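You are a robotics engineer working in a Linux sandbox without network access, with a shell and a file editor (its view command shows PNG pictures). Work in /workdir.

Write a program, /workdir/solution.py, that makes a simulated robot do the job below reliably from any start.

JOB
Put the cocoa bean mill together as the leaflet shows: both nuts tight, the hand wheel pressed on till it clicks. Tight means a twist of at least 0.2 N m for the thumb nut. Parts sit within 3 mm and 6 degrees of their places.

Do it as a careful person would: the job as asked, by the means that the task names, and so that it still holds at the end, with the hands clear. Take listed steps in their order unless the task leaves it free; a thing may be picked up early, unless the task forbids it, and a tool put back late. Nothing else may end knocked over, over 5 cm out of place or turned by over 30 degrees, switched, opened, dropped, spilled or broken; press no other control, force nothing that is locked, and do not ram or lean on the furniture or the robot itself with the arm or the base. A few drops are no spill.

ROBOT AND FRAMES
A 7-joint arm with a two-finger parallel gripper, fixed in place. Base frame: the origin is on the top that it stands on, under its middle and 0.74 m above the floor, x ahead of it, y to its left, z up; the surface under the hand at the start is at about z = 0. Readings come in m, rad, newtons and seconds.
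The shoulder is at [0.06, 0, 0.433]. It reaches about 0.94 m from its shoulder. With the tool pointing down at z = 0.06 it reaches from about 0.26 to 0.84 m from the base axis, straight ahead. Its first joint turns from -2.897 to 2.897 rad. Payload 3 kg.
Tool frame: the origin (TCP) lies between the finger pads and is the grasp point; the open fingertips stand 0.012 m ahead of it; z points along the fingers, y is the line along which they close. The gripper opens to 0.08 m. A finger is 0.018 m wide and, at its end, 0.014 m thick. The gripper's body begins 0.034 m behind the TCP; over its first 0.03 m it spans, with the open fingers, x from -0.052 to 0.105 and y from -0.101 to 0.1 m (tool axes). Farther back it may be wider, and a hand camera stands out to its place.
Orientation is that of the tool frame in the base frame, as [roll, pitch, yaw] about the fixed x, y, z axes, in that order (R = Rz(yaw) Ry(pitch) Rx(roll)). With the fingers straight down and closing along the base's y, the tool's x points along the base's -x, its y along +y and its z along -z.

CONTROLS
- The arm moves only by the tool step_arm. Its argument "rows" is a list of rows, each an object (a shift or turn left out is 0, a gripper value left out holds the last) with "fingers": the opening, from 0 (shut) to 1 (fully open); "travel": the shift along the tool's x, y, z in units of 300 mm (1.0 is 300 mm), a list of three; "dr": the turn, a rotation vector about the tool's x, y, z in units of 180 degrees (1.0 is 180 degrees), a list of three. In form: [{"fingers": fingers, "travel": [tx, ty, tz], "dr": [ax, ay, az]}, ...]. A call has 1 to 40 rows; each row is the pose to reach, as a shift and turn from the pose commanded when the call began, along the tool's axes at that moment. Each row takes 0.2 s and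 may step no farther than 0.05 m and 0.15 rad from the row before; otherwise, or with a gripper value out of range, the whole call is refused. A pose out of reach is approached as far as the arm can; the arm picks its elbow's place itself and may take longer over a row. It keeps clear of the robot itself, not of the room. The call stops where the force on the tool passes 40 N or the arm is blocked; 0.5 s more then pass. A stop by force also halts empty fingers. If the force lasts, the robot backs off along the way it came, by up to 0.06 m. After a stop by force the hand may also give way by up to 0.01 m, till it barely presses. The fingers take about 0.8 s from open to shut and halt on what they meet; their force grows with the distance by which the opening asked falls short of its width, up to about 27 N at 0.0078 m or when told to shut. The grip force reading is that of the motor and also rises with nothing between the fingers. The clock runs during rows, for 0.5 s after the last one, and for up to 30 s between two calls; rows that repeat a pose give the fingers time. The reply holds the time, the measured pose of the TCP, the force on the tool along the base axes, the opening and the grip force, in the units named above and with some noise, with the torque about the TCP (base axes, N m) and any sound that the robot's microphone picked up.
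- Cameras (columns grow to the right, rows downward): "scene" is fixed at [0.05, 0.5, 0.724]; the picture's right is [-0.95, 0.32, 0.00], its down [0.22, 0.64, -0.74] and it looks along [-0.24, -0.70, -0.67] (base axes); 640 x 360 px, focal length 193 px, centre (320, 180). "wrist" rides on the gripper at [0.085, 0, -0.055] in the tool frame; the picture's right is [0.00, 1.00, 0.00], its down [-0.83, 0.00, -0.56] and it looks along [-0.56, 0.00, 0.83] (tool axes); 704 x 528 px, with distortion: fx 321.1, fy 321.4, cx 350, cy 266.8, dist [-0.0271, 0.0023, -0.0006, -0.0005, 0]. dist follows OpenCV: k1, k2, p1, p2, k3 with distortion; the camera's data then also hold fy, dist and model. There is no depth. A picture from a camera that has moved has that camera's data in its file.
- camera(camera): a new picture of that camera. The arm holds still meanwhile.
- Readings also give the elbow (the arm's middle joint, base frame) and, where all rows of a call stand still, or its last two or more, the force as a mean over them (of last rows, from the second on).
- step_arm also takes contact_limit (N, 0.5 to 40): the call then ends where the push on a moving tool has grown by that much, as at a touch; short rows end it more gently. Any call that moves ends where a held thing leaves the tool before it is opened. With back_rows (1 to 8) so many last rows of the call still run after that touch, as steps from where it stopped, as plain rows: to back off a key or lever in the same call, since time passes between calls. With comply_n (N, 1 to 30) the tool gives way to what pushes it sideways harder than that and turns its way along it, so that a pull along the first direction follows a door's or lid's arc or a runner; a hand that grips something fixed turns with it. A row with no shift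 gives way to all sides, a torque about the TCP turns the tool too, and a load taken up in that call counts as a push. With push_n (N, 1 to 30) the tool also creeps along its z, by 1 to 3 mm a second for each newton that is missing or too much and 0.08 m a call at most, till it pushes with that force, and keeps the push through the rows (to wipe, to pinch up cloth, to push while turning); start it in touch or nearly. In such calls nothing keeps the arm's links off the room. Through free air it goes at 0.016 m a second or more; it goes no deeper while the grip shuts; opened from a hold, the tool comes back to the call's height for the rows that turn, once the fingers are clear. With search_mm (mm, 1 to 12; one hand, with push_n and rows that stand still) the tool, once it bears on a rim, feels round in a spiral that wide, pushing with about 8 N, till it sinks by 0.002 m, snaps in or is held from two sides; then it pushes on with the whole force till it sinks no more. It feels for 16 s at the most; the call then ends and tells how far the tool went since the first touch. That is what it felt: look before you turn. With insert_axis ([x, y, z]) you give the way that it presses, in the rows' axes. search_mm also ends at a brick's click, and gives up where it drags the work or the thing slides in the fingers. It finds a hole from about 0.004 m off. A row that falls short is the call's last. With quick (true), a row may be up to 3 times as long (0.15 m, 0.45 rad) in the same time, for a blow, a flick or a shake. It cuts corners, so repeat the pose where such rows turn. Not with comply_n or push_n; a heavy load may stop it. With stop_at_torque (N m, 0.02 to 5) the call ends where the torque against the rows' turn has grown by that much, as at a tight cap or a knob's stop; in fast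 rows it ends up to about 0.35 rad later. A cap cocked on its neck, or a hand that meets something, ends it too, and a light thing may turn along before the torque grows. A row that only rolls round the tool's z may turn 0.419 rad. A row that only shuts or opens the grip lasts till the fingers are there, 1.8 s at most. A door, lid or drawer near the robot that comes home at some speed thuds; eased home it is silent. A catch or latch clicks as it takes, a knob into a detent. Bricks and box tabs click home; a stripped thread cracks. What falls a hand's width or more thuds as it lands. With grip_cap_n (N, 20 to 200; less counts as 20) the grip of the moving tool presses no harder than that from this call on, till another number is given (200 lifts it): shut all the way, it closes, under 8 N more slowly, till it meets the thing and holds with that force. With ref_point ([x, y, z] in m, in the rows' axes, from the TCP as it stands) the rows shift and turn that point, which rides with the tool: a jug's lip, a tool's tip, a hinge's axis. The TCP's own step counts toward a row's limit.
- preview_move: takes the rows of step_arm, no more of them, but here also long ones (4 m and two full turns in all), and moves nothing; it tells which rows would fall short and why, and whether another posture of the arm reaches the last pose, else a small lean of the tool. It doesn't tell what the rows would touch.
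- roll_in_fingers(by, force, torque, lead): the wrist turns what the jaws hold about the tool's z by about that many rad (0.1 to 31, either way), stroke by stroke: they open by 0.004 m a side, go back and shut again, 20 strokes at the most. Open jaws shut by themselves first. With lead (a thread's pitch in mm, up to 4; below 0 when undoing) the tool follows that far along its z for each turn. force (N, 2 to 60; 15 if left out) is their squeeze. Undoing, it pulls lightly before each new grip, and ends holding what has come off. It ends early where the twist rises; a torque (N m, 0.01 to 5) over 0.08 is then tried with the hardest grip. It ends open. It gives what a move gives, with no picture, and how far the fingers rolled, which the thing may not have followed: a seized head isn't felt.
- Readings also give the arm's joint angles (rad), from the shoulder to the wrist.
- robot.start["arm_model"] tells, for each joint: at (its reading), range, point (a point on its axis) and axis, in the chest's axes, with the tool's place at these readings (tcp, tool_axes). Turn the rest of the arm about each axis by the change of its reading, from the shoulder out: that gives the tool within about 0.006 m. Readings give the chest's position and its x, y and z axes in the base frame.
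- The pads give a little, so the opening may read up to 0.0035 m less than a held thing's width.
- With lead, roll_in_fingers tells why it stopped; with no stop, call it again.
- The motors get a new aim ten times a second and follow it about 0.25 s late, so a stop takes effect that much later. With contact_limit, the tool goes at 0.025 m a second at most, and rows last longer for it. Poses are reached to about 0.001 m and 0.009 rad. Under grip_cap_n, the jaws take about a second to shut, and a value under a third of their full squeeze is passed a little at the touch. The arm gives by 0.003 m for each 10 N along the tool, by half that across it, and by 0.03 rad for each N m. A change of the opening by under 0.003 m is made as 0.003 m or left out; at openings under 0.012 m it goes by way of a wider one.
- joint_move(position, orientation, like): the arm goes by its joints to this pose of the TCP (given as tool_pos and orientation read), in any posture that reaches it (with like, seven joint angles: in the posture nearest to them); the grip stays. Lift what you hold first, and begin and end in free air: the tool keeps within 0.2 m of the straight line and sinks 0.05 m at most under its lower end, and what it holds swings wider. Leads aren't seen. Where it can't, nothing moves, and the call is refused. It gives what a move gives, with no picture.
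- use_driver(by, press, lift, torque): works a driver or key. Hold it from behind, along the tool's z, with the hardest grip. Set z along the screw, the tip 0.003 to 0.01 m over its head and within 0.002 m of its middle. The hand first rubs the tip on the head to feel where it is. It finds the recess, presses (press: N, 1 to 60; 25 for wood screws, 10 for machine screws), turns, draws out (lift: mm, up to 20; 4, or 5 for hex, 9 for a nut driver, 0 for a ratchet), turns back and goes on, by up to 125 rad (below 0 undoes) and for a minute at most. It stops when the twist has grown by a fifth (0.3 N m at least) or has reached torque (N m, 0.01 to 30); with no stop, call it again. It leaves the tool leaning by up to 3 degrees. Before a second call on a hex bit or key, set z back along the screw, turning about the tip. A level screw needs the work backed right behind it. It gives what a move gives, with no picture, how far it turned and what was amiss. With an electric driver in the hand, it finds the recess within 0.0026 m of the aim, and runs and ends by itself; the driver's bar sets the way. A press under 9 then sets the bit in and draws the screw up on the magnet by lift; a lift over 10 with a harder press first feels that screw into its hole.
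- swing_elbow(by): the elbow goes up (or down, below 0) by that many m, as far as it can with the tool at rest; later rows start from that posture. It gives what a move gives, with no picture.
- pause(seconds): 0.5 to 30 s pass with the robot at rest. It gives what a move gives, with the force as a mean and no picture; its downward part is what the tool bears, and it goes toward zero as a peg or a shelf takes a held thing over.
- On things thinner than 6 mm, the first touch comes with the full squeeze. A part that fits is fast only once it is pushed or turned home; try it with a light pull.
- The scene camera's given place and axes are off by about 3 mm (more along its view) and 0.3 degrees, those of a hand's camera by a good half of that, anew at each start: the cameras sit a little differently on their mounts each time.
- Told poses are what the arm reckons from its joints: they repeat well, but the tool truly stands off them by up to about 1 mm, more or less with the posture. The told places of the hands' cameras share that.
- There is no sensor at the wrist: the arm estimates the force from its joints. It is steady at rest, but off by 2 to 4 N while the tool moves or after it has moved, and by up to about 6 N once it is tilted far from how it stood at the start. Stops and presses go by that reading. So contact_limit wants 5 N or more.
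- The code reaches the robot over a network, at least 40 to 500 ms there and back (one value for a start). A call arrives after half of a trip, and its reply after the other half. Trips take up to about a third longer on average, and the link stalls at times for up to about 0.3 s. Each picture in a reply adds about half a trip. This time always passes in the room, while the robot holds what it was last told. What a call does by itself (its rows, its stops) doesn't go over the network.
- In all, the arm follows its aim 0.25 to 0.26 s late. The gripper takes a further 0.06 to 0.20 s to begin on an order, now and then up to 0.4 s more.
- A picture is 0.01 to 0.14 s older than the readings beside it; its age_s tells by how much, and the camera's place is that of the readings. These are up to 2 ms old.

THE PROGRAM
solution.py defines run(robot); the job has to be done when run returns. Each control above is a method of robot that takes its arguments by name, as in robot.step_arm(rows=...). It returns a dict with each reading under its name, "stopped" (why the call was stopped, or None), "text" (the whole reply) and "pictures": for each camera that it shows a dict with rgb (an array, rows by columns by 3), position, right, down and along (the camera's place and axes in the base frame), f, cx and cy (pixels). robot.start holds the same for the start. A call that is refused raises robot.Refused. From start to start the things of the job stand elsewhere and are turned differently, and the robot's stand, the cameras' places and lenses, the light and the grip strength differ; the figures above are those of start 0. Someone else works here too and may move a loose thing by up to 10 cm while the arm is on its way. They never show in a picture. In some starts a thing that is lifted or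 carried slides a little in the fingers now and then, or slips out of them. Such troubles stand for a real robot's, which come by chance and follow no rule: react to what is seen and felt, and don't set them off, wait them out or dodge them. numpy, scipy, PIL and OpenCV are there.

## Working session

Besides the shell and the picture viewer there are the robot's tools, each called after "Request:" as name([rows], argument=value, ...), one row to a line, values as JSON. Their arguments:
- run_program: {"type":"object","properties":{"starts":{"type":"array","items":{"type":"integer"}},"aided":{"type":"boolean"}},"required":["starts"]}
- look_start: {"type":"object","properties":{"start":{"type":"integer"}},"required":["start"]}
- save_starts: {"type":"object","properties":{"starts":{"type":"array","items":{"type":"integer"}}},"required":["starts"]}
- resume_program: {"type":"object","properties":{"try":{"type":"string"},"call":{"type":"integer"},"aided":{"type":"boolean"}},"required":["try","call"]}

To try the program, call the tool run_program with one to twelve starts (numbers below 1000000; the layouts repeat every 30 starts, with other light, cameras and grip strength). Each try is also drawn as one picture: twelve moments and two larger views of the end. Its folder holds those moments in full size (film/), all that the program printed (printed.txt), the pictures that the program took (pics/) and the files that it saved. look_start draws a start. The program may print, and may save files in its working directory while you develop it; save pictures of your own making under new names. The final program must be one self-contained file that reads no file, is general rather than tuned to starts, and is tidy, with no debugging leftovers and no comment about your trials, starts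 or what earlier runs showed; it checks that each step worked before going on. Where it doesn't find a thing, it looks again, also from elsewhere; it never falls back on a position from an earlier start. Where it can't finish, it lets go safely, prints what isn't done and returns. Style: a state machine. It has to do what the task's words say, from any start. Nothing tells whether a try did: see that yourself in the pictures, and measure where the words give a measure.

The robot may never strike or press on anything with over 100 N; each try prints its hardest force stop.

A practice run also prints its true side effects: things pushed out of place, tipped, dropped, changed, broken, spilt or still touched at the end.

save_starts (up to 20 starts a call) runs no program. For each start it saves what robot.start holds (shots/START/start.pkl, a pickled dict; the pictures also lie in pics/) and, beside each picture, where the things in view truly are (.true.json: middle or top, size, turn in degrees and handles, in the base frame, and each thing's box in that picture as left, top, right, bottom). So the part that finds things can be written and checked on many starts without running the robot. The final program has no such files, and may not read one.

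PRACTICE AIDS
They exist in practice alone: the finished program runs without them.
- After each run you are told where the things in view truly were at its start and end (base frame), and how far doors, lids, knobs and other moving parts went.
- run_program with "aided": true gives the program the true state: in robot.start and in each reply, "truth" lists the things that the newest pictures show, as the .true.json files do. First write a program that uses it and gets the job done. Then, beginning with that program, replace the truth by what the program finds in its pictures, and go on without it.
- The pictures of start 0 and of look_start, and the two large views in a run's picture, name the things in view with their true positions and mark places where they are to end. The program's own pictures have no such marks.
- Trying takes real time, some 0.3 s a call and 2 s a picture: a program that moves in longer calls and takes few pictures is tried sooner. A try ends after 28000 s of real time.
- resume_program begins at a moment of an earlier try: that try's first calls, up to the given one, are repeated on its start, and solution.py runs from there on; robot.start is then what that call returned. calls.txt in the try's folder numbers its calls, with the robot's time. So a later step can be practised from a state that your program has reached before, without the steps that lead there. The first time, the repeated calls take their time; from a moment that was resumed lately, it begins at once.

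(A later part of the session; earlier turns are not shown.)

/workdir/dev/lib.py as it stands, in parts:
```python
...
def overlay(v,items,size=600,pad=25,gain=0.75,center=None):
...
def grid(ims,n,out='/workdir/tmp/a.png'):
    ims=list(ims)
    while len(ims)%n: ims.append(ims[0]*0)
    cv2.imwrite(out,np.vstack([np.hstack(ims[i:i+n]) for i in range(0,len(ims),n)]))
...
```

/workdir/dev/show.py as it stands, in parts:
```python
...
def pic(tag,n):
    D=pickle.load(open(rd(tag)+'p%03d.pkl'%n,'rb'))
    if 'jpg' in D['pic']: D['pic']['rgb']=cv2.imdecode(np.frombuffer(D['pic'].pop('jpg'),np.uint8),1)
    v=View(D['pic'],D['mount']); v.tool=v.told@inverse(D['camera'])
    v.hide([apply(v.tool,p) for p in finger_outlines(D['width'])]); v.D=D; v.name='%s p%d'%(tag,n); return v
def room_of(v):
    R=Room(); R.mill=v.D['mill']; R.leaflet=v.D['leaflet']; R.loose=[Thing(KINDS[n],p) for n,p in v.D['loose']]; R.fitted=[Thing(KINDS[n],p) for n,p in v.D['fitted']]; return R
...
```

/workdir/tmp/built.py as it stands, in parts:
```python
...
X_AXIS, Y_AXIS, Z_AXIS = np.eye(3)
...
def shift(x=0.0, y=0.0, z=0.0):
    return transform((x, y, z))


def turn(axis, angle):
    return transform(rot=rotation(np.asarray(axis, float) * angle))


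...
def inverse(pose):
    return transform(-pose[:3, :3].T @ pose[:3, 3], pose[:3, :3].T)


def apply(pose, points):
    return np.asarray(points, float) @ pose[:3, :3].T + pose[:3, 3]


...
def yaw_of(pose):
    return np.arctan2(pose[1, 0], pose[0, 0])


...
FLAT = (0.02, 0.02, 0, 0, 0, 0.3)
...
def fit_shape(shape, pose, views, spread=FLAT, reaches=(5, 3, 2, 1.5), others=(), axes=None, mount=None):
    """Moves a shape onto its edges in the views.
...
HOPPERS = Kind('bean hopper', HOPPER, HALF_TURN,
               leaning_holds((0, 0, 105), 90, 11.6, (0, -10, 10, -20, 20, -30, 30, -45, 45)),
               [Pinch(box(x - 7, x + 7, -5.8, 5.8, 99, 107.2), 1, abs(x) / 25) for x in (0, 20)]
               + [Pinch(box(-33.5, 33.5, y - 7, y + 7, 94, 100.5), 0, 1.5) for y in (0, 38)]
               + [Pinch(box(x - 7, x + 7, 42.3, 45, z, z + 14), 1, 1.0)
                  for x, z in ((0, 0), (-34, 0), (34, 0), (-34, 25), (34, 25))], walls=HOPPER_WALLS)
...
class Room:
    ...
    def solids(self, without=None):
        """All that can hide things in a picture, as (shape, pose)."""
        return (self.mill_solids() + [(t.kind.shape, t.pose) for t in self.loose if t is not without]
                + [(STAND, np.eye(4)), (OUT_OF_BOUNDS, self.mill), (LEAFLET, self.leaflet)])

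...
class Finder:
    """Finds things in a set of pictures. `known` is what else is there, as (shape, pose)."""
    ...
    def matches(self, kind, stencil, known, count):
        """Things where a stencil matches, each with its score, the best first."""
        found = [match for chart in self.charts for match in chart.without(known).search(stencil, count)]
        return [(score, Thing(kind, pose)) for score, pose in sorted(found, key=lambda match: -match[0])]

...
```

```bash
cd /workdir && cat dev/wrap.py dev/events.py dev/snap.py dev/ident.py; python3 dev/events.py 022 | cut -c1-220 | head -80
```

```text
# ======================= development wrapper =======================
import pickle, time, traceback, io, base64, zlib
np.set_printoptions(suppress=True, precision=1, linewidth=200)
DEV = dict(n=0, calls=0, job=None, pic=None, truth=None, clock=0, inner=0, t0=time.time())
OPTS = globals().get('OPTS', {})
ALL_KINDS = [v for v in list(globals().values()) if isinstance(v, Kind)]
def rel(T):
    job = DEV['job']; M = job.room.mill if job.room.mill is not None else np.eye(4)
    P = inverse(M) @ T
    return '%s' % (P[:3, 3] * 1000)
def plain(o, memo):
    """job state as plain data"""
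    if isinstance(o, Kind): return ('K', o.name)
    if isinstance(o, (View, Spy)): return ('V', None)
    if isinstance(o, np.ndarray): return ('A', o.tolist())
    if isinstance(o, np.generic): return ('V', o.item())
    if isinstance(o, (list, tuple)): return ('L', [plain(x, memo) for x in o])
    if isinstance(o, dict): return ('D', {k: plain(x, memo) for k, x in o.items()})
    if hasattr(o, '__dict__'):
        if id(o) in memo: return ('R', id(o))
        memo[id(o)] = 1
        return ('O', id(o), type(o).__name__, {k: plain(v, memo) for k, v in o.__dict__.items()})
    return ('V', o)
def unplain(d, memo):
    t = d[0]
    if t == 'K': return [k for k in ALL_KINDS if k.name == d[1]][0]
    if t == 'V': return d[1]
    if t == 'A': return np.array(d[1])
    if t == 'L': return [unplain(x, memo) for x in d[1]]
    if t == 'D': return {k: unplain(x, memo) for k, x in d[1].items()}
    if t == 'R': return memo[d[1]]
    o = memo[d[1]] = object.__new__(globals()[d[2]])
    for k, v in d[3].items(): o.__dict__[k] = unplain(v, memo)
    return o
class Spy:
    def __init__(s, robot): s.r = robot; s.Refused = robot.Refused; s.start = robot.start
    def __getattr__(s, k):
        f = getattr(s.r, k)
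        def g(**kw):
            DEV['calls'] += 1
            if time.time() - DEV['t0'] > OPTS.get('limit', 1900) or DEV['calls'] > 1100: raise KeyboardInterrupt('dev limit')
            try: r = f(**kw)
            except s.Refused as e:
                DEV['calls'] -= 1; print('   REFUSED', k, str(e)[:200]); raise
            if k == 'camera':
                DEV['n'] += 1; DEV['pic'] = dict(r['pictures']['wrist']); DEV['truth'] = r.get('truth')
                job = DEV['job']
                D = dict(DEV['pic']); D['jpg'] = cv2.imencode('.png', D.pop('rgb'))[1].tobytes()
                pickle.dump(dict(pic=D, truth=DEV['truth'], width=job.arm.width, mount=job.arm.mount, camera=job.arm.camera, mill=job.room.mill, held=job.held, q=job.arm.q, site=job.site,
                                 loose=[(t.kind.name, t.pose) for t in job.room.loose], fitted=[(t.kind.name, t.pose) for t in job.room.fitted], leaflet=job.room.leaflet,
                                 thing=None if job.thing is None else (job.thing.kind.name, job.thing.pose)), open('p%03d.pkl' % DEV['n'], 'wb'))
            elif 'tool_pos' in r:
                DEV['clock'] = r['clock']
                T = transform(r['tool_pos'])
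                extra = {a: (np.round(b, 3).tolist()) for a, b in kw.items() if a not in ('rows', 'position', 'orientation', 'like', 'seconds')}
                txt = ' | '.join(l for l in r['text'].split('\n') if not l.startswith(('clock', 'tool_pos', 'orientation', 'wrist_force', 'moment', 'grip_', 'joint angles', 'elbow', 'chest', 'mean force', 'joints allow', 'stops so far')) and l.strip())
                DEV['stops'] = ([l for l in r['text'].split('\n') if l.startswith('stops so far')] or [''])[0]; txt = txt.replace('the force on the tool changed by as much as was asked', 'TOUCH').split('; the commanded')[0] + (' ' + DEV['stops'] if 'passed its limit' in txt else '')
                if OPTS.get('verbose') or extra or txt:
                    print('   #%d %s %s -> %s F%s w%.1f %s' % (DEV['calls'], k, extra or '', rel(T), np.array(r['wrist_force']), r['grip_width'] * 1000, txt[:600]))
                if OPTS.get('keys') and k != 'step_arm' and k != 'joint_move' and k != 'pause': print({a: b for a, b in r.items() if a not in ('text', 'pictures', 'truth')})
            return r
        return g
def logged(f, seek):
    def g(shape, pose, *a, **kw):
        DEV['inner'] += 1
        try: fit = f(shape, pose, *a, **kw)
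        finally: DEV['inner'] -= 1
        who = traceback.extract_stack(limit=2)[0].name
        if not DEV['inner'] and who not in ('upright', 'on_rest', 'identify', '<listcomp>') and DEV['job'] is not None:
            name = [k.name for k in ALL_KINDS if k.shape is shape][0]
            pickle.dump((DEV['n'], name, fit.pose, who), open('fits.pkl', 'ab'))
            d = inverse(DEV['job'].arm.pose) if who == 'see_held' else inverse(DEV['job'].room.mill)
            a_, b_ = d @ pose, d @ fit.pose
            print('   p%03d %s %.2f n%d at %s moved %s rot %s' % (DEV['n'], who, fit.score, fit.samples, b_[:3, 3] * 1000, (b_[:3, 3] - a_[:3, 3]) * 1000, np.degrees(rotvec_of(b_ @ inverse(a_)))))
        return fit
    return g
fit_shape, search_shape = logged(fit_shape, 0), logged(search_shape, 1)
def run(robot):
    if OPTS.get('snap'):
        snap = pickle.loads(zlib.decompress(base64.b64decode(OPTS['snap'])))
        job = DEV['job'] = unplain(snap['job'], {}); job.arm.robot = Spy(robot); DEV['calls'] = snap['calls']; DEV['n'] = snap['n']
        fresh = leaflet_steps()
        for k, v in OPTS.get('defaults', {}).items(): job.__dict__.setdefault(k, v)
        job.steps[:] = [[f for f in fresh if f.name == s.name][0] for s in job.steps]
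        state = getattr(job, OPTS.get('state') or snap['state'])
    else:
        job = DEV['job'] = Job(Spy(robot)); state = job.find_mill
    t0 = DEV['t0'] = time.time()
    import sys
    out, log = sys.stdout, open('log.txt', 'w')
    notes = []
    sys.stdout = log
    try:
        while state is not None:
            line = '[%s] %s t=%.0f #%d real %.0f %s' % (state.__name__, job.steps[0].name if job.steps else '', DEV['clock'], DEV['calls'], time.time() - t0, job.trouble)
            print(line, flush=True)
            if job.trouble: notes.append(line)
            pickle.dump(dict(job=plain(job, {}), calls=DEV['calls'], n=DEV['n'], state=state.__name__), open('s%03d_%s.pkl' % (DEV['calls'], state.__name__), 'wb'))
            job.trouble = job.trouble if state.__name__ == 'give_up' else ''
            if time.time() - t0 > OPTS.get('limit', 1900): break
            if OPTS.get('until') and job.steps and OPTS['until'] in (job.steps[0].name, state.__name__): break
            was = state.__name__
            state = job.advance(state)
            if was in ('insert', 'press_on') and job.held is not None: print('   depth left %.1f' % (job.depth_left() / MM))
            if was == 'choose' and state is not None and state.__name__ == 'approach':
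                p = job.plan; print('   plan %s at %s tilt %.0f w%.0f o%.0f lean %.0f cost %.1f -> %s %s lean %.0f cost %.1f' % (p.thing.kind.name, rel(p.thing.pose), np.degrees(p.thing.kind.tilt(p.thing.pose[2, :3])), p.width / MM, p.opening / MM, np.degrees(leaning(p.take.work)), p.take.cost, 'mill' if p.to_mill else 'PARK', rel(p.put.work), np.degrees(leaning(p.put.work)), p.put.cost))
            if was == 'inspect' and state.__name__ == 'choose':
                t = job.room.loose[-1]; print('   found %s at %s up %s' % (t.kind.name, rel(transform(t.middle)), np.round(t.pose[2, :3], 2).tolist())); pickle.dump((DEV['n'], t.kind.name, t.pose, 'inspect'), open('fits.pkl', 'ab'))
            if was == 'search': print('   leads', [rel(transform(p)) for p in job.hunt.leads])
            if was == 'survey': print('   loose', [(t.kind.name, rel(t.pose)) for t in job.room.loose])
    except (Exception, KeyboardInterrupt):
        notes.append(traceback.format_exc()[-1200:]); print(traceback.format_exc())
    finally:
        sys.stdout = out; log.close()
    print('\n'.join(notes[-12:] + [line]))
import glob,pickle,sys,numpy as np
np.set_printoptions(suppress=True,precision=0)
def events(d):
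    known=[]; mill=None; out=[]
    files=sorted(glob.glob(d+'/p[0-9]*.pkl')); Ds=[pickle.load(open(f,'rb')) for f in files]
    M=[D['mill'] for D in Ds if D['mill'] is not None][-1]; Mi=np.linalg.inv(M)
    for f,D in zip(files,Ds):
        n=int(f[-7:-4]); first=D['loose']==[] and D['fitted']==[]
        for t in D['truth'] or []:
            c=np.array(t['centre']); p=(Mi[:3,:3]@c+Mi[:3,3])*1000
            if any(k[0]==t['name'] and np.linalg.norm(k[1]-c)<0.004 for k in known): continue
            if D['held'] is not None and D['thing'][0].split()[-1] in t['name']:
                if np.linalg.norm((D['pic']['position']-c))<0.19: continue
            known.append((t['name'],c))
            if not first: out.append('p%d %s %s tilt %s yaw %.0f r%.2f'%(n,t['name'],p,t['tilt'],t['yaw']-np.degrees(np.arctan2(M[1,0],M[0,0])),np.hypot(*c[:2])))
    return out
if __name__=='__main__':
    for a in sys.argv[1:]:
        for d in sorted(glob.glob('/workdir/runs/'+a+'*')): print(d[14:]); print('  '+'\n  '.join(events(d)))
from show import *
exec(open('/workdir/dev/wrap.py').read().split('class Spy')[0].replace("np.set_printoptions(suppress=True, precision=1, linewidth=200)",""))
class Spy: pass
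def snap(tag,name):
    S=pickle.load(open(glob.glob(rd(tag)+'s%s*.pkl'%name)[0],'rb')); j=unplain(S['job'],{}); DEV['job']=j
    fresh=leaflet_steps(); j.steps[:]=[[f for f in fresh if f.name==s.name][0] for s in j.steps]; return j
from show import *
import time
CASES=[('020_47','bearing block',19,(21,22,23),(-124,-110)),('020_47','clamp bar',46,(47,48,49),(-109,201)),('020_50','hand wheel',52,(54,55,56),(-90,-368)),
 ('020_36','clamp bar',35,(37,38,39),(-218,32)),('020_39','nib pan',73,(75,76,77),(-228,-297)),('020_38','bean hopper',61,(59,61,62),(124,-101)),('020_47','hand wheel',56,(56,58),(163,-67))]
ims=[]
for tag,k,n,close,xy in CASES:
    v=pic(tag,n); R=room_of(v); K=KINDS[k]; M=R.mill
    near=apply(M,(xy[0]*MM,xy[1]*MM,0))
    R.loose=[t for t in R.loose if not (t.kind is K and (np.linalg.norm(t.middle[:2]-near[:2])<0.06 or v.D['thing'] and np.allclose(t.pose,v.D['thing'][1])))]
    t0=time.time(); F=Finder([v]); 
    found=sorted([m for st in K.stencils for m in F.matches(K,st,R.solids(),12)],key=lambda m:-m[0])
    L=F.leads(K,R.solids())
    print(tag,k,'stencils',len(K.stencils),'%.1fs'%(time.time()-t0),'top',[(round(s,2),np.round(apply(inverse(M),t.middle)[:2]*1000).astype(int).tolist()) for s,t in found[:7]],'leads',[np.round(apply(inverse(M),p)[:2]*1000).astype(int).tolist() for p in L])
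    vs=[pic(tag,i) for i in close]; t0=time.time(); F=Finder(vs)
    P=F.identify(K,near+(0,0,K.shape.centre[2]),R.solids())
    if P is None: print('   NONE'); continue
    f=fit_shape(K.shape,P,vs,FLAT,(1.5,),R.solids())
    print('   %.1fs'%(time.time()-t0),'score %.2f'%f.score,'up',np.round(P[2,:3],2),np.round(apply(inverse(M),apply(P,K.shape.centre))*1000))
    ims+= [overlay(x,[(K.shape,P)],size=250,pad=20) for x in (vs+vs)[:3]]
grid(ims,6)
022_start70
  p10 brass bearing block [-157. -137.    9.] tilt 0 yaw 305 r0.45
  p19 brass bearing block [-50.   1.  71.] tilt 0 yaw 180 r0.42
  p24 brass bearing block [51. -1. 71.] tilt 0 yaw -0 r0.35
  p29 drive roller [ 10. -18.  75.] tilt 90 yaw 270 r0.36
  p34 idle roller [ 1. 18. 75.] tilt 90 yaw 270 r0.39
  p39 clamp bar [-50.   1.  86.] tilt 0 yaw -0 r0.42
  p43 clamp bar [-201. -120.    6.] tilt 0 yaw 248 r0.49
  p47 clamp bar [51.  1. 86.] tilt 0 yaw -0 r0.35
  p48 class nib bowl [572. 317.  35.] tilt 0 yaw -0 r0.66
  p53 thumb nut [-50.   0.  99.] tilt 0 yaw 4 r0.42
  p56 thumb nut [-194. -120.    8.] tilt 0 yaw -25 r0.49
022_start72
  p13 brass bearing block [-52.   0.  71.] tilt 0 yaw -180 r0.50
  p18 brass bearing block [51.  1. 71.] tilt 0 yaw 0 r0.60
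  p23 drive roller [ 10. -19.  75.] tilt 90 yaw -90 r0.56
  p28 idle roller [ 1. 19. 75.] tilt 90 yaw 90 r0.54
  p33 clamp bar [-51.  -0.  86.] tilt 0 yaw 0 r0.50
  p37 clamp bar [-179. -203.    6.] tilt 0 yaw 23 r0.49
  p41 clamp bar [51.  1. 86.] tilt 0 yaw 0 r0.60
  p56 hand wheel [ 78. -19.  74.] tilt 90 yaw 90 r0.63
  p57 class nib bowl [570. 320.  35.] tilt 0 yaw 0 r1.12
  p59 bean hopper [364.  64.  54.] tilt 0 yaw -206 r0.90
  p59 thumb nut [-51.  -0.  99.] tilt 0 yaw -110 r0.50
  p59 thumb nut [51. -0. 99.] tilt 0 yaw -86 r0.60
  p67 bean hopper [ 1. -1. 98.] tilt 0 yaw 0 r0.55
  p70 nib pan [  1. -10.  21.] tilt 0 yaw 0 r0.55
022_start73
  p11 brass bearing block [-264. -102.    9.] tilt 0 yaw 175 r0.66
  p20 brass bearing block [-51.  -0.  71.] tilt 0 yaw 180 r0.50
  p25 brass bearing block [51. -0. 71.] tilt 0 yaw 0 r0.42
  p30 drive roller [  9. -18.  75.] tilt 90 yaw 270 r0.44
  p35 idle roller [-1. 18. 75.] tilt 90 yaw 270 r0.47
  p40 clamp bar [-52.  -0.  86.] tilt 0 yaw 0 r0.50
  p42 class nib bowl [570. 320.  35.] tilt 0 yaw 0 r0.62
  p45 clamp bar [51. -0. 86.] tilt 0 yaw 0 r0.42
  p51 thumb nut [-51.  -0.  99.] tilt 0 yaw 134 r0.50
  p54 thumb nut [-180. -176.    8.] tilt 0 yaw -49 r0.56
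  p59 thumb nut [51. -0. 99.] tilt 0 yaw 243 r0.42
  p63 hand wheel [ 77. -19.  74.] tilt 90 yaw 90 r0.38
  p68 bean hopper [-0. -0. 98.] tilt 0 yaw 180 r0.46
  p72 nib pan [401. 128.  15.] tilt 0 yaw 180 r0.40
  p78 nib pan [  1. -10.  21.] tilt 0 yaw 0 r0.45
022_start74
  p13 brass bearing block [-52.   0.  71.] tilt 0 yaw 180 r0.59
  p15 brass bearing block [-241.  121.    9.] tilt 0 yaw 240 r0.81
  p24 brass bearing block [50.  0. 71.] tilt 0 yaw 180 r0.50
  p29 drive roller [  9. -18.  75.] tilt 90 yaw 270 r0.52
  p34 idle roller [ 0. 18. 75.] tilt 90 yaw 270 r0.55
  p39 clamp bar [-52.   0.  86.] tilt 0 yaw -0 r0.59
  p44 clamp bar [50.  0. 86.] tilt 0 yaw 180 r0.50
  p50 class nib bowl [571. 319.  35.] tilt 0 yaw 360 r0.60
  p59 hand wheel [ 77. -19.  74.] tilt 90 yaw 270 r0.47
  p60 thumb nut [-51.   0.  99.] tilt 0 yaw 82 r0.59
  p61 thumb nut [51.  0. 99.] tilt 0 yaw 55 r0.50
  p64 bean hopper [ 0.  0. 98.] tilt 0 yaw 180 r0.54
  p68 nib pan [346. 133.  15.] tilt 0 yaw 45 r0.42
  p70 nib pan [  0. -10.  21.] tilt 0 yaw 360 r0.54
022_start75
  p13 brass bearing block [-52.   0.  71.] tilt 0 yaw -0 r0.59
  p17 brass bearing block [-139. -284.    9.] tilt 0 yaw -56 r0.61
  p31 brass bearing block [51. -0. 71.] tilt 0 yaw 180 r0.50
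  p36 drive roller [  9. -18.  75.] tilt 90 yaw -90 r0.52
  p41 idle roller [-1. 18. 75.] tilt 90 yaw -90 r0.55
  p46 clamp bar [-51.   0.  86.] tilt 0 yaw 180 r0.59
  p50 clamp bar [-140. -279.    6.] tilt 0 yaw 135 r0.61
  p54 clamp bar [51. -0. 86.] tilt 0 yaw 180 r0.50
  p60 thumb nut [-51.   0.  99.] tilt 0 yaw -20 r0.59
  p63 thumb nut [-147. -278.    8.] tilt 0 yaw 66 r0.62
  p72 thumb nut [51. -0. 99.] tilt 0 yaw 5 r0.50
  p76 hand wheel [ 77. -18.  74.] tilt 90 yaw -90 r0.47
  p77 class nib bowl [571. 320.  35.] tilt 0 yaw -0 r0.60
  p81 bean hopper [-1. -0. 98.] tilt 0 yaw 180 r0.54
  p84 nib pan [  0. -10.  21.] tilt 0 yaw -0 r0.54
022_start76
  p15 brass bearing block [-50.   0.  71.] tilt 0 yaw -180 r0.55
  p19 brass bearing block [-100. -300.    9.] tilt 0 yaw -90 r0.43
  p23 brass bearing block [51.  0. 71.] tilt 0 yaw 0 r0.64
  p28 drive roller [  9. -19.  75.] tilt 90 yaw -90 r0.59
  p33 idle roller [ 1. 19. 75.] tilt 90 yaw -90 r0.60
```

```bash
cd /workdir && grep -n "joint_move\|STATE\|REFUS\|efus" runs/022_start70/log.txt | tail -n +1 | awk 'NR>0' | cut -c1-260 | grep -n -m 12 -B6 -i "refus" | tail -40
```

```text
14-44:   #41 joint_move  -> [-234.4 -176.9  156.9] F[-0.6  0.2 -2. ] w28.1 
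15-46:   #44 joint_move  -> [-199.2 -213.1  156.2] F[-0.9  1.9 -3.1] w28.1 
16-53:   #48 joint_move  -> [-157.9 -136.2  143. ] F[-0.9  1.1 -1. ] w28.1 
17-65:   #58 joint_move  -> [-50.6   0.3 164.8] F[ 0.2  0.3 -2.7] w15.8 
18-92:   #73 joint_move  -> [  4.3 157.  143. ] F[-0.4  0.6 -1.9] w27.7 
19:105:   REFUSED joint_move it found no way there; nothing moved
--
28-219:   #157 joint_move  -> [-147.2  -21.5  140.4] F[-1.4  1.3 -0.9] w27.7 
29-231:   #167 joint_move  -> [-51.5  -0.1 202.1] F[ 0.9  0.1 -2.2] w15.5 
30-259:   #183 joint_move  -> [-102.1  -78.4  178.8] F[ 0.4  0.2 -1. ] w33.5 
31-260:   #184 joint_move  -> [-102.1  -78.2  139. ] F[-0.8  1.4 -0.2] w33.5 
32-273:   #195 joint_move  -> [-177.4 -129.8   79. ] F[-1.4  0.1 -2.5] w15.5 
33-286:   #204 joint_move  -> [-200.1 -120.7  140.3] F[-2.4 -0.5 -1. ] w28.4 
34:299:   REFUSED joint_move it found no way there; nothing moved
--
46-410:   #294 joint_move  -> [-171.3  -13.5  142. ] F[-2.  -0.3 -0.9] w34.6 
47-412:   #297 joint_move  -> [-171.7  -13.4  181.7] F[-1.3 -2.2 -0.2] w34.6 
48-413:   #298 joint_move  -> [-297.5 -152.6  142.1] F[-0.5  3.1 -3.3] w34.6 
49-415:   #301 joint_move  -> [-228.6 -222.4  142.3] F[ 0.4  1.3 -2.2] w34.6 
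50-422:   #305 joint_move  -> [-195.1 -120.1  181.2] F[-0.4 -0.2 -2.5] w38.5 
51-423:   #306 joint_move  -> [-195.  -120.   140.8] F[-0.1 -1.  -0.9] w38.5 
52:436:   REFUSED joint_move it found no way there; nothing moved
53-437:   #317 joint_move  -> [ 44.5   7.7 160.2] F[-0.8  0.8 -2.4] w25.9 
54:438:   REFUSED joint_move it found no way there; nothing moved
55-439:   #318 joint_move  -> [ 44.3   8.1 160.4] F[-1.2 -0.3 -0.8] w25.9 
56:440:   REFUSED joint_move it found no way there; nothing moved
57-441:   #319 joint_move  -> [ 44.2   8.9 161.4] F[-0.6  0.8 -2.2] w25.9 
58:442:   REFUSED joint_move it found no way there; nothing moved
59-443:   #320 joint_move  -> [ 43.4   9.7 162.7] F[ 0.3  0.3 -0.7] w25.9 
60:444:   REFUSED joint_move it found no way there; nothing moved
61-445:   #321 joint_move  -> [ 42.9   9.4 162.3] F[ 0.3 -0.8 -0.9] w25.9 
62:446:   REFUSED joint_move it found no way there; nothing moved
63-447:   #322 joint_move  -> [ 42.9   9.4 162.3] F[ 0.3 -0.5 -1. ] w25.9 
64:448:   REFUSED joint_move it found no way there; nothing moved
65-449:   #323 joint_move  -> [ 42.9   9.4 162.3] F[ 0.3 -0.7 -0.8] w25.9 
66:450:   REFUSED joint_move it found no way there; nothing moved
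67-451:   #324 joint_move  -> [ 42.9   9.4 162.3] F[ 0.2 -0.7 -1. ] w25.9 
68:452:   REFUSED joint_move it found no way there; nothing moved
69-453:   #325 joint_move  -> [ 42.9   9.4 162.3] F[ 0.2 -0.9 -0.9] w25.9 
70:454:   REFUSED joint_move it found no way there; nothing moved
```

```bash
cd /workdir && sed -n '98,112p;294,304p;424,440p' runs/022_start70/log.txt | cut -c1-250; grep -c REFUSED runs/022_start*/log.txt; grep -h REFUSED runs/02[012]_start*/log.txt | cut -c1-150 | sort | uniq -c
```

```text
[pick] right bearing block t=140 #78 real 146 
   #79 step_arm {'contact_limit': 8} -> [  4.9 157.2  18.1] F[-0.9 -0.1 -0.8] w27.7 
   #80 step_arm  -> [  5.  157.3  18.2] F[-0.7 -0.4 -0.6] w15.8 
[carry] right bearing block t=146 #80 real 150 
   #81 step_arm  -> [  4.8 156.7  47.6] F[ 0.3  0.3 -2.1] w15.8 
   #82 step_arm  -> [  5.  156.9  88.1] F[-0.1  0.6 -2.8] w15.8 
   #83 step_arm  -> [ 51.8  -0.  204.9] F[-0.9  0.6 -1.6] w15.8 
   REFUSED joint_move it found no way there; nothing moved
   #84 joint_move  -> [ 82.8 -40.8 164.1] F[-0.2 -0.2 -3. ] w15.8 
   #85 joint_move  -> [ 50.9  -0.1 205.6] F[ 0.3  0.9 -2.7] w15.8 
   #86 step_arm  -> [ 51.6   0.3 164.8] F[-0.4  0.1 -2.5] w15.8 
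   #87 step_arm {'contact_limit': 10} -> [ 51.   -0.6 139.6] F[-0.8 -0.2 -2.8] w15.8 
[line_up] right bearing block t=161 #87 real 181 
   #88 step_arm {'contact_limit': 10} -> [ 50.6   0.3 140.5] F[ 0.6  0.3 -0.3] w15.8 
   #89 pause  -> [ 50.6   0.3 140.5] F[ 0.4  0.3 -0.2] w15.8 
   #211 step_arm  -> [-201.4 -120.1   16.6] F[-1.1  0.1  2.1] w15.5 
[carry] right clamp bar t=374 #211 real 414 
   #212 step_arm  -> [-201.4 -120.2   45.2] F[-0.4  0.7 -1.4] w15.5 
   #213 step_arm  -> [-202.3 -119.8   85.8] F[-0.3  0.7 -1.6] w15.5 
   #214 step_arm  -> [ 51.1  -0.3 202.3] F[-0.9  0.3 -1.5] w15.5 
   REFUSED joint_move it found no way there; nothing moved
   #215 joint_move  -> [107.3  35.  129.9] F[-0.3  1.4 -1.6] w15.5 
   #216 joint_move  -> [ 51.4  -0.1 202.4] F[ 0.3 -0.8 -2.4] w15.5 
   #217 step_arm  -> [ 51.1  -0.  162.7] F[-0.7  0.8 -1.5] w15.5 
   #218 step_arm {'contact_limit': 10} -> [ 50.4   0.4 137.6] F[-0.8  0.6 -1.7] w15.5 
[line_up] right clamp bar t=395 #218 real 440 
   #307 pause  -> [-194.9 -120.   141.1] F[ 0.  -0.7 -1.1] w38.5 
   p060 see_thing 0.89 n78 at [-194.6 -119.9    0. ] moved [0.4 0.1 0. ] rot [ 0.  0. -0.]
   #309 step_arm {'contact_limit': 10} -> [-194.9 -119.8   47.1] F[ 0.1 -0.2 -2.5] w38.5 
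   #310 pause  -> [-194.5 -119.8   46.8] F[-0.2 -0.6 -2.1] w38.5 
   p061 see_thing 0.85 n130 at [-194.5 -120.     0. ] moved [ 0.  -0.1  0. ] rot [ 0.   0.  -0.1]
[pick] right thumb nut t=717 #311 real 773 
   #312 step_arm {'contact_limit': 8} -> [-194.8 -120.    17.2] F[-0.6 -0.9 -2.5] w38.5 
   #313 step_arm  -> [-194.5 -119.8   17.3] F[-0.3 -0.8 -1.3] w25.9 
[carry] right thumb nut t=723 #313 real 777 
   #314 step_arm  -> [-194.5 -119.8   46.2] F[-1.2  0.7 -0.9] w25.9 
   #315 step_arm  -> [-193.9 -119.5  135.2] F[-0.5  0.9 -1.6] w25.9 
   #316 step_arm  -> [ 43.2   8.5 164.1] F[-0.2 -0.6 -2.1] w25.9 
   REFUSED joint_move it found no way there; nothing moved
   #317 joint_move  -> [ 44.5   7.7 160.2] F[-0.8  0.8 -2.4] w25.9 
   REFUSED joint_move it found no way there; nothing moved
   #318 joint_move  -> [ 44.3   8.1 160.4] F[-1.2 -0.3 -0.8] w25.9 
   REFUSED joint_move it found no way there; nothing moved
runs/022_start70/log.txt:786
runs/022_start72/log.txt:0
runs/022_start73/log.txt:1
runs/022_start74/log.txt:0
runs/022_start75/log.txt:0
runs/022_start76/log.txt:9
runs/022_start77/log.txt:0
runs/022_start78/log.txt:0
runs/022_start79/log.txt:0
runs/022_start80/log.txt:0
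runs/022_start81/log.txt:0
runs/022_start82/log.txt:0
    862    REFUSED joint_move it found no way there; nothing moved
```

```bash
cd /workdir && grep -n "^\[\|leads\|found\|plan " runs/022_start81/log.txt | tail -60 | cut -c1-200; python3 dev/events.py 022_start81
```

```text
301:[line_up] right clamp bar t=356 #217 real 417 
310:[insert] right clamp bar t=360 #223 real 424 
313:[release] right clamp bar t=364 #224 real 429 
315:[check] right clamp bar t=365 #225 real 431 
319:[next_step] right clamp bar t=366 #227 real 432 
322:[choose] left thumb nut t=369 #229 real 434 
323:   plan thumb nut at [ -1.4 175.3   0. ] tilt 0 w27 o39 lean 0 cost 0.7 -> mill [-51.    0.  116.3] lean 0 cost 0.0
324:[approach] left thumb nut t=369 #229 real 434 
333:[pick] left thumb nut t=382 #237 real 444 
336:[carry] left thumb nut t=386 #239 real 447 
341:[line_up] left thumb nut t=393 #243 real 455 
350:[insert] left thumb nut t=397 #249 real 462 
353:[tighten] left thumb nut t=400 #250 real 465 
363:[next_step] left thumb nut t=570 #258 real 639 
366:[choose] right thumb nut t=572 #260 real 640 
367:   plan thumb nut at [146.9 125.5   0. ] tilt 0 w27 o39 lean 0 cost 0.8 -> mill [ 51.    0.  116.3] lean 0 cost 0.0
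368:[approach] right thumb nut t=572 #260 real 641 
377:[pick] right thumb nut t=584 #268 real 650 
380:[carry] right thumb nut t=588 #270 real 653 
385:[line_up] right thumb nut t=595 #274 real 661 
394:[insert] right thumb nut t=599 #280 real 668 
398:[tighten] right thumb nut t=607 #282 real 678 
408:[next_step] right thumb nut t=780 #290 real 859 
411:[choose] hand wheel t=783 #292 real 860 
412:   plan hand wheel at [ 195.6 -230.4    0. ] tilt 0 w58 o70 lean 45 cost 1.2 -> mill [ 86.  -18.3  74.6] lean 47 cost 0.8
413:[approach] hand wheel t=783 #292 real 861 
422:[pick] hand wheel t=794 #300 real 870 
425:[carry] hand wheel t=799 #302 real 873 
431:[line_up] hand wheel t=812 #307 real 889 
440:[insert] hand wheel t=817 #313 real 896 
443:[press_on] hand wheel t=820 #314 real 902 
445:[release] hand wheel t=820 #314 real 902 
447:[check] hand wheel t=822 #315 real 904 
451:[next_step] hand wheel t=822 #317 real 906 
454:[choose] bean hopper t=826 #319 real 908 
455:   plan bean hopper at [  73.  -179.4    0. ] tilt 0 w12 o24 lean 0 cost 0.2 -> mill [  0.   0. 149.] lean 0 cost 0.1
456:[approach] bean hopper t=826 #319 real 908 
464:[pick] bean hopper t=837 #326 real 918 
467:[carry] bean hopper t=842 #328 real 921 
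471:[lost] bean hopper t=846 #331 real 927 
473:[mislay] bean hopper t=848 #332 real 928 the part slipped from the fingers
474:[search] bean hopper t=848 #332 real 928 
477:   leads ['[ 272.8 -122.3   35.6]']
478:[inspect] bean hopper t=851 #335 real 932 
485:[search] bean hopper t=865 #344 real 949 
517:   leads []
518:[choose] bean hopper t=933 #390 real 1011 a bean hopper was not found
519:[search] bean hopper t=933 #390 real 1011 
522:   leads ['[ 273.  -123.2   35.6]']
523:[inspect] bean hopper t=937 #393 real 1015 
530:[search] bean hopper t=950 #402 real 1031 
565:   leads []
566:[choose] bean hopper t=1028 #451 real 1097 a bean hopper was not found
567:[search] bean hopper t=1028 #451 real 1097 
570:   leads ['[ 273.7 -123.6   35.6]']
571:[inspect] bean hopper t=1032 #454 real 1101 
578:[search] bean hopper t=1045 #463 real 1116 
613:   leads []
614:[choose] bean hopper t=1122 #512 real 1179 a bean hopper was not found
615:[give_up] bean hopper t=1122 #512 real 1179 
022_start81
  p14 brass bearing block [-99. 141.   9.] tilt 0 yaw -45 r0.56
  p18 brass bearing block [-51.   1.  71.] tilt 0 yaw 180 r0.51
  p26 brass bearing block [51.  0. 71.] tilt 0 yaw 180 r0.59
  p31 drive roller [  9. -18.  75.] tilt 90 yaw -90 r0.55
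  p36 idle roller [ 1. 19. 75.] tilt 90 yaw -90 r0.56
  p41 clamp bar [-51.   1.  86.] tilt 0 yaw -180 r0.51
  p46 clamp bar [52.  0. 86.] tilt 0 yaw -0 r0.60
  p61 hand wheel [ 78. -18.  74.] tilt 90 yaw -90 r0.61
  p62 thumb nut [51.  0. 99.] tilt 0 yaw -170 r0.59
  p62 thumb nut [-51.   1.  99.] tilt 0 yaw 114 r0.51
  p64 bean hopper [ 272. -123.   54.] tilt 180 yaw 170 r0.77
  p79 class nib bowl [570. 320.  35.] tilt 0 yaw -0 r1.20
```

```bash
cd /workdir && export OMP_NUM_THREADS=1 OPENBLAS_NUM_THREADS=1 && sed -n 464,486p runs/022_start81/log.txt | cut -c1-220; python3 dev/show.py 022_81:64,65,66,67; cat dev/show.py
```

```text
[pick] bean hopper t=837 #326 real 918 
   #327 step_arm {'contact_limit': 8} -> [  73.3 -180.6  105. ] F[-0.6 -1.5  0.5] w24.2 
   #328 step_arm  -> [  73.3 -180.6  105. ] F[-0.4 -2.   0.2] w11.7 
[carry] bean hopper t=842 #328 real 921 
   #329 step_arm  -> [  73.9 -180.   134.8] F[ 0.3 -1.1 -3.4] w11.7 
   #330 step_arm  -> [  73.5 -179.4  226. ] F[-0.9 -1.  -3.1] w11.7 
   #331 step_arm  -> [ 48.  -88.5 246.4] F[ 0.1 -1.5 -1. ] w0.0 heard: thud | stopped in row 7: the held thing left the tool
[lost] bean hopper t=846 #331 real 927 
   #332 step_arm  -> [ 48.3 -88.5 246.5] F[-0.7 -0.5 -1.6] w17.2 
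[mislay] bean hopper t=848 #332 real 928 the part slipped from the fingers
[search] bean hopper t=848 #332 real 928 
   #333 joint_move  -> [ 47.8 -26.6 321.1] F[-0.4 -1.6 -1.8] w17.2 
   #334 pause  -> [ 47.8 -26.7 320.9] F[-0.5 -1.6 -1.7] w17.2 
   leads ['[ 272.8 -122.3   35.6]']
[inspect] bean hopper t=851 #335 real 932 
   #336 joint_move  -> [ 261.1 -141.5  206.1] F[-0.5 -1.1  0.2] w17.2 
   #337 pause  -> [ 261.1 -141.3  206.1] F[-0.7 -1.1  0.2] w17.2 
   #339 joint_move  -> [303.3 -90.3 202.6] F[-0.4 -0.4 -1.9] w17.2 
   #340 pause  -> [303.  -90.7 202.8] F[-0.4 -0.4 -2.4] w17.2 
   #342 joint_move  -> [237.7   0.4 151.5] F[ 0.5 -0.9 -0.2] w17.2 
   #343 pause  -> [237.6   0.5 151.5] F[ 0.7 -1.  -0.3] w17.2 
[search] bean hopper t=865 #344 real 949 
   #345 joint_move  -> [ -0.5  31.4 321.1] F[ 1.9 -1.  -0.5] w17.2 
from lib import *
KINDS={k.name:k for k in (BLOCKS,BARS,NUTS,DRIVE,IDLE,WHEELS,HOPPERS,PANS,RESTS,MILLS)}
def rd(tag):
    if '_' in tag: return sorted(glob.glob('/workdir/runs/%s_start%s'%tuple(tag.split('_'))))[-1]+'/'
    return sorted(glob.glob('/workdir/runs/'+(tag+'*' if len(tag)==3 and tag[0]=='0' or tag[0]=='r' and 0 else tag[1:]+'_*' if tag[0]=='r' else '*_start'+tag)))[-1]+'/'
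def pic(tag,n):
    D=pickle.load(open(rd(tag)+'p%03d.pkl'%n,'rb'))
    if 'jpg' in D['pic']: D['pic']['rgb']=cv2.imdecode(np.frombuffer(D['pic'].pop('jpg'),np.uint8),1)
    v=View(D['pic'],D['mount']); v.tool=v.told@inverse(D['camera'])
    v.hide([apply(v.tool,p) for p in finger_outlines(D['width'])]); v.D=D; v.name='%s p%d'%(tag,n); return v
def room_of(v):
    R=Room(); R.mill=v.D['mill']; R.leaflet=v.D['leaflet']; R.loose=[Thing(KINDS[n],p) for n,p in v.D['loose']]; R.fitted=[Thing(KINDS[n],p) for n,p in v.D['fitted']]; return R
def fits(tag):
    f=rd(tag)+'fits.pkl'; out=[]
    if os.path.exists(f):
        with open(f,'rb') as h:
            while True:
                try: out.append(pickle.load(h))
                except EOFError: break
    return out
if __name__=='__main__':
    ims=[]; full='-f' in sys.argv; raw='-r' in sys.argv; size=400
    for a in [a for a in sys.argv[1:] if not a.startswith('-')]:
        tag,ns=a.split(':')
        for n in map(int,ns.split(',')):
            v=pic(tag,n); F=[(KINDS[k].shape,p) for i,k,p,w in fits(tag) if i==n]
            if not F and v.D['thing']:
                k=KINDS[v.D['thing'][0]]; F=[(k.shape,v.tool@v.D['held'] if v.D['held'] is not None else v.D['thing'][1])]
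            if full:
                im=np.ascontiguousarray(v.rgb[...,::-1]).copy()
                for sh,T in ([] if raw else F):
                    e=Edges(sh,T,v,[o for o in F if o[0] is not sh],step=3); e.place(T)
                    for p in e.pixels: cv2.circle(im,(int(p[0]*16),int(p[1]*16)),10,(255,0,255),-1,cv2.LINE_AA,4)
                cv2.putText(im,v.name,(3,14),0,0.5,(0,255,255),1); ims.append(im)
            else: ims.append(overlay(v,F,size=size,pad=40))
    grid(ims,min(len(ims),2 if full else 4))
```

View /workdir/tmp/a.png

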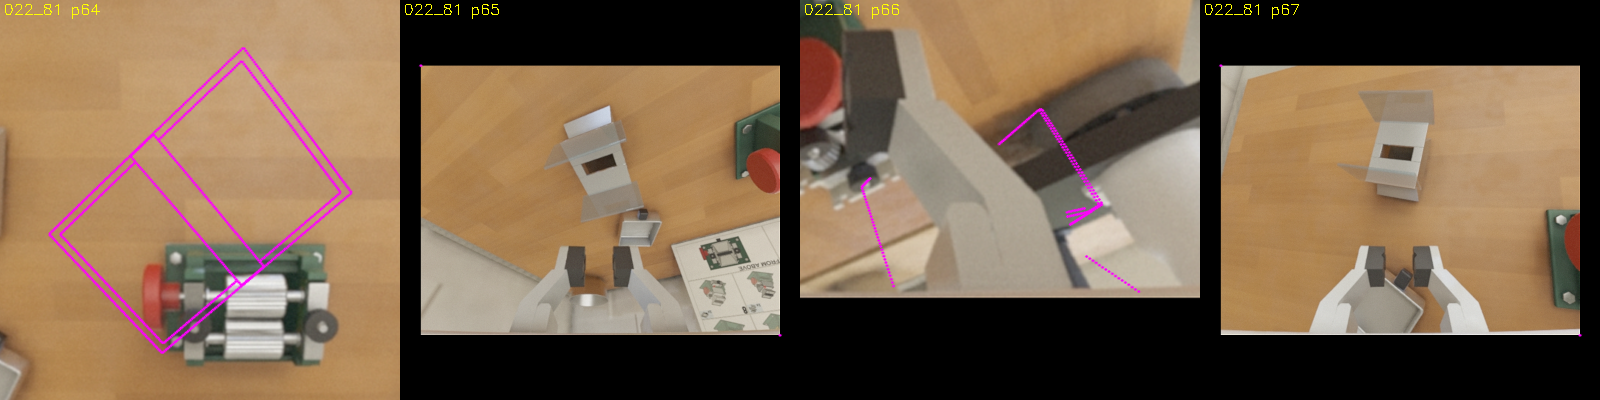

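```bash
cd /workdir && export OMP_NUM_THREADS=1 OPENBLAS_NUM_THREADS=1 && cat dev/lib.py && cat > dev/t3.py <<'EOF'
from show import *
import time
v=pic('022_81',64); R=room_of(v); K=HOPPERS; M=R.mill
print([ (t.kind.name) for t in R.loose])
print([np.round(s.lie[2,:3],2) for s in K.stencils])
vs=[pic('022_81',i) for i in (65,66,67)]
F=Finder(vs); near=apply(M,(0.273,-0.123,0.036)); known=R.solids()
ims=[]
for st in K.stencils:
    m=[(s,t) for s,t in F.matches(K,st,known,12) if np.linalg.norm(t.middle-near)<K.shape.radius+0.02]
    print(np.round(st.lie[2,:3],2),[(round(s,2),np.round(apply(inverse(M),t.middle)*1000)) for s,t in m[:4]])
    for s,t in m[:2]:
        axes=shift(*t.middle)
        for q in range(int(np.ceil(st.turns/1.58)) or 1):
            seed=axes@turn(Z_AXIS,q*np.pi/2)@inverse(axes)@t.pose
            f=fit_shape(K.shape,seed,vs,FLAT,(7,4,2.5,1.5),known,axes); print('    ',q,round(f.score,2),f.samples,np.round(apply(inverse(M),apply(f.pose,K.shape.centre))*1000), round(np.degrees(yaw_of(inverse(M)@f.pose))))
print([t for t in vs[0].D['truth'] if 'hopper' in t['name']])
t=[t for t in vs[0].D['truth'] if 'hopper' in t['name']][0]
P=shift(*t['centre'])@turn(Z_AXIS,np.radians(t['yaw']))@turn(X_AXIS,np.pi)@shift(z=-0.0536)
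f=fit_shape(K.shape,P,vs,(0.02,0.02,0.003,0.05,0.05,0.3),(7,4,2.5,1.5),known,shift(*t['centre'])); print(f.score,f.samples,np.round(f.pose,3))
grid([overlay(x,[(K.shape,f.pose)],size=500,pad=20) for x in vs],3)
EOF
cd dev && python3 t3.py
```

```text
import glob, pickle, json, os, sys
_src=''.join(open(f).read() for f in sorted(glob.glob('/workdir/src/*.py')))
open('/workdir/tmp/built.py','w').write(_src)
exec(compile(_src,'/workdir/tmp/built.py','exec'))
np.set_printoptions(suppress=True,precision=4,linewidth=170)
def load(path,mount=None):
    v=View(pickle.load(open(path+'.pkl','rb'))['pic'],mount); v.name=path.split('/')[-1]; return v
def fingers_mask(v):
    m=np.ones((528,704),np.uint8)
    cv2.fillPoly(m,[np.array([[0,528],[0,470],[160,345],[228,345],[242,400],[220,445],[150,528]]),np.array([[704,528],[704,470],[540,345],[472,345],[458,400],[480,445],[550,528]]),np.array([[0,505],[704,505],[704,528],[0,528]])],0)
    v.free=m>0
def overlay(v,items,size=600,pad=25,gain=0.75,center=None):
    E=[]
    for sh,T in items:
        e=Edges(sh,T,v,[o for o in items if o[0] is not sh or o[1] is not T],step=1.5); e.place(T); E.append(e.pixels)
    P=np.vstack(E)
    if len(P)==0: P=np.array([[0,0],[704,528.]])
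    Q=E[0] if len(E[0]) else P
    c=(Q.min(0)+Q.max(0))/2; h=(Q.max(0)-Q.min(0)).max()/2+pad; s=size/(2*h)
    M=np.array([[s,0,size/2-s*c[0]],[0,s,size/2-s*c[1]]])
    im=cv2.warpAffine((255*(v.rgb[...,::-1]/255.)**gain).astype(np.uint8),M,(size,size),flags=cv2.INTER_CUBIC)
    for p in P@M[:,:2].T+M[:,2]: cv2.circle(im,(int(p[0]*16),int(p[1]*16)),12,(255,0,255),-1,cv2.LINE_AA,4)
    cv2.putText(im,getattr(v,'name',''),(3,14),0,0.5,(0,255,255),1)
    return im
def grid(ims,n,out='/workdir/tmp/a.png'):
    ims=list(ims)
    while len(ims)%n: ims.append(ims[0]*0)
    cv2.imwrite(out,np.vstack([np.hstack(ims[i:i+n]) for i in range(0,len(ims),n)]))
def dimfit(build,dims,free,T,views,mount=None,fitmount=False,posefree=(0,1,5),reaches=(5,4,3,2,2,1.5,1.5),others=(),verbose=True):
    """build(dims)->(solids,lines)"""
    mount=np.zeros(6) if mount is None else mount.copy(); dims=dict(dims)
    for reach in reaches:
        for v in views: v.remount(mount)
        so,li=build(dims); sh=Shape({STEEL:so},li); E=[Edges(sh,T,v,others) for v in views]; E=[e for e in E if len(e.points)]
        for e in E: e.measure(T,reach)
        def res(x):
            d=dict(dims); 
            for k,dx in zip(free,x[12:]): d[k]+=dx*1000
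            so,li=build(d); C=np.vstack(list(so)+list(li))*MM; out=[]
            for e in E:
                e.points=C[e.ends[:,0]]+e.share[:,None]*(C[e.ends[:,1]]-C[e.ends[:,0]])
                out.append(e.misses(inverse(e.view.told@twist(mount+x[6:12]))@T@twist(x[:6])))
            return np.concatenate(out)
        n=12+len(free); act=list(posefree)+(list(range(6,12)) if fitmount else [])+list(range(12,n))
        x=np.zeros(n); r0=res(x); J=np.stack([(res(np.eye(n)[i]*1e-5)-r0)/1e-5 for i in act],1)
        st=np.concatenate([e.strength for e in E]); dx=np.zeros(len(act))
        for it in range(8):
            r=r0+J@dx; w=st/(1+(r/(reach*0.25))**2)**2
            H=J.T@(J*w[:,None])+np.eye(len(act))*2e5*np.array([1 if (i<3 or 6<=i<9 or i>=12) else 0.002 for i in act])
            dx=-np.linalg.solve(H,J.T@(w*r0))
        x[act]=dx; T=T@twist(x[:6]); mount+=x[6:12]
        for k,d in zip(free,x[12:]): dims[k]+=d*1000
    for v in views: v.remount(mount)
    if verbose: print('inl %.2f rms %.2f'%(np.mean((abs(r)<0.7)*st),np.sqrt(np.sum(w*r*r)/w.sum())),'pose',T[:3,3],np.degrees(rotvec_of(T)),'mount',mount[:3]*1000,np.degrees(mount[3:]),{k:round(float(dims[k]),2) for k in free})
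    return dims,T,mount
def rundir(s): 
    return sorted(glob.glob('/workdir/runs/01[0-3]_start%d'%s))[-1]+'/'
def loadv(path,mount=None):
    D=pickle.load(open(path,'rb')); v=View(D['pic'],mount); v.name=path.split('/')[-2][4:]+' '+path.split('/')[-1][:-4]
    v.hide([apply(D['pose'],p) for p in finger_outlines(D['width'])]); v.D=D; return v
def truth_of(s):
    T={}
    lists=[pickle.load(open(f,'rb'))['truth'] for f in glob.glob(rundir(s)+'[sc]?.pkl')]+[json.load(open(f))['things'] for f in glob.glob('/workdir/shots/%d/pics/*.true.json'%s)]
    for L in lists:
        for t in L: T[(t['name'],round(t['centre'][0],2),round(t['centre'][1],2))]=t
    return list(T.values())
['roller rest', 'nib pan']
[array([0., 0., 1.]), array([ 0.  , -1.  ,  0.06]), array([ 0.99,  0.  , -0.17]), array([ 0.,  0., -1.]), array([-0.63,  0.77,  0.  ])]
[0. 0. 1.] [(np.float32(0.54), array([ 305., -124.,   72.])), (np.float32(0.53), array([ 264., -146.,   72.])), (np.float32(0.47), array([264., -97.,  72.])), (np.float32(0.45), array([ 283., -107.,   72.]))]
     0 0.07 2288 [ 306. -124.   72.] -9
     1 0.03 2132 [ 306. -123.   72.] 83
     0 0.06 2184 [ 267. -144.   72.] 172
     1 0.07 2112 [ 261. -145.   72.] -98
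[ 0.   -1.    0.06] [(np.float32(0.56), array([ 267., -145.,   49.])), (np.float32(0.51), array([ 269., -100.,   49.])), (np.float32(0.5), array([ 213., -141.,   49.])), (np.float32(0.5), array([ 279., -107.,   49.]))]
     0 0.09 1784 [ 267. -144.   49.] 169
     1 0.07 1727 [ 267. -146.   49.] -99
     2 0.06 1813 [ 267. -147.   49.] -10
     3 0.07 2088 [ 268. -146.   49.] 80
     0 0.09 1953 [ 269. -102.   49.] -5
     1 0.07 1974 [ 270. -100.   49.] 80
     2 0.06 1909 [ 269. -100.   49.] 178
     3 0.05 1571 [ 269. -100.   49.] -98
[ 0.99  0.   -0.17] [(np.float32(0.55), array([ 260., -149.,   38.])), (np.float32(0.55), array([306., -96.,  38.])), (np.float32(0.54), array([290., -85.,  38.])), (np.float32(0.52), array([ 278., -134.,   38.]))]
     0 0.06 2001 [ 259. -148.   38.] 42
     1 0.03 2017 [ 261. -149.   38.] 131
     2 0.06 2172 [ 261. -151.   38.] -137
     3 0.04 2200 [ 259. -149.   38.] -48
     0 0.04 2182 [306. -97.  38.] -149
     1 0.05 2052 [305. -98.  38.] -59
     2 0.03 2062 [307. -96.  38.] 31
     3 0.05 2126 [304. -93.  38.] 124
[ 0.  0. -1.] [(np.float32(0.75), array([ 272., -123.,   36.])), (np.float32(0.74), array([ 272., -123.,   36.])), (np.float32(0.7), array([ 271., -123.,   36.])), (np.float32(0.56), array([ 274., -167.,   36.]))]
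     0 0.37 1711 [ 271. -123.   36.] 170
     1 0.11 1703 [ 272. -123.   36.] -99
     0 0.38 1711 [ 271. -123.   36.] 170
     1 0.11 1703 [ 272. -123.   36.] -99
[-0.63  0.77  0.  ] [(np.float32(0.52), array([ 218., -127.,   61.])), (np.float32(0.47), array([281., -93.,  61.])), (np.float32(0.47), array([ 253., -102.,   61.])), (np.float32(0.45), array([ 299., -131.,   61.]))]
     0 0.12 2018 [ 219. -127.   61.] -101
     1 0.03 1833 [ 219. -128.   61.] -10
     2 0.02 1793 [ 219. -127.   61.] 79
     3 0.02 2223 [ 219. -128.   61.] 171
     0 0.04 2054 [282. -93.  61.] -180
     1 0.05 2140 [278. -93.  61.] -90
     2 0.05 2140 [282. -95.  61.] 1
     3 0.04 2039 [281. -91.  61.] 94
[{'name': 'bean hopper', 'centre': [0.752, 0.145, 0.054], 'size': [0.084, 0.103, 0.108], 'yaw': 170.0, 'tilt': 180, 'foot_top_z': [0.0, 0.108]}]
0.4147806767316681 1714 [[-0.986  0.166 -0.005  0.752]
 [ 0.166  0.986  0.007  0.145]
 [ 0.006  0.006 -1.     0.107]
 [ 0.     0.     0.     1.   ]]
```

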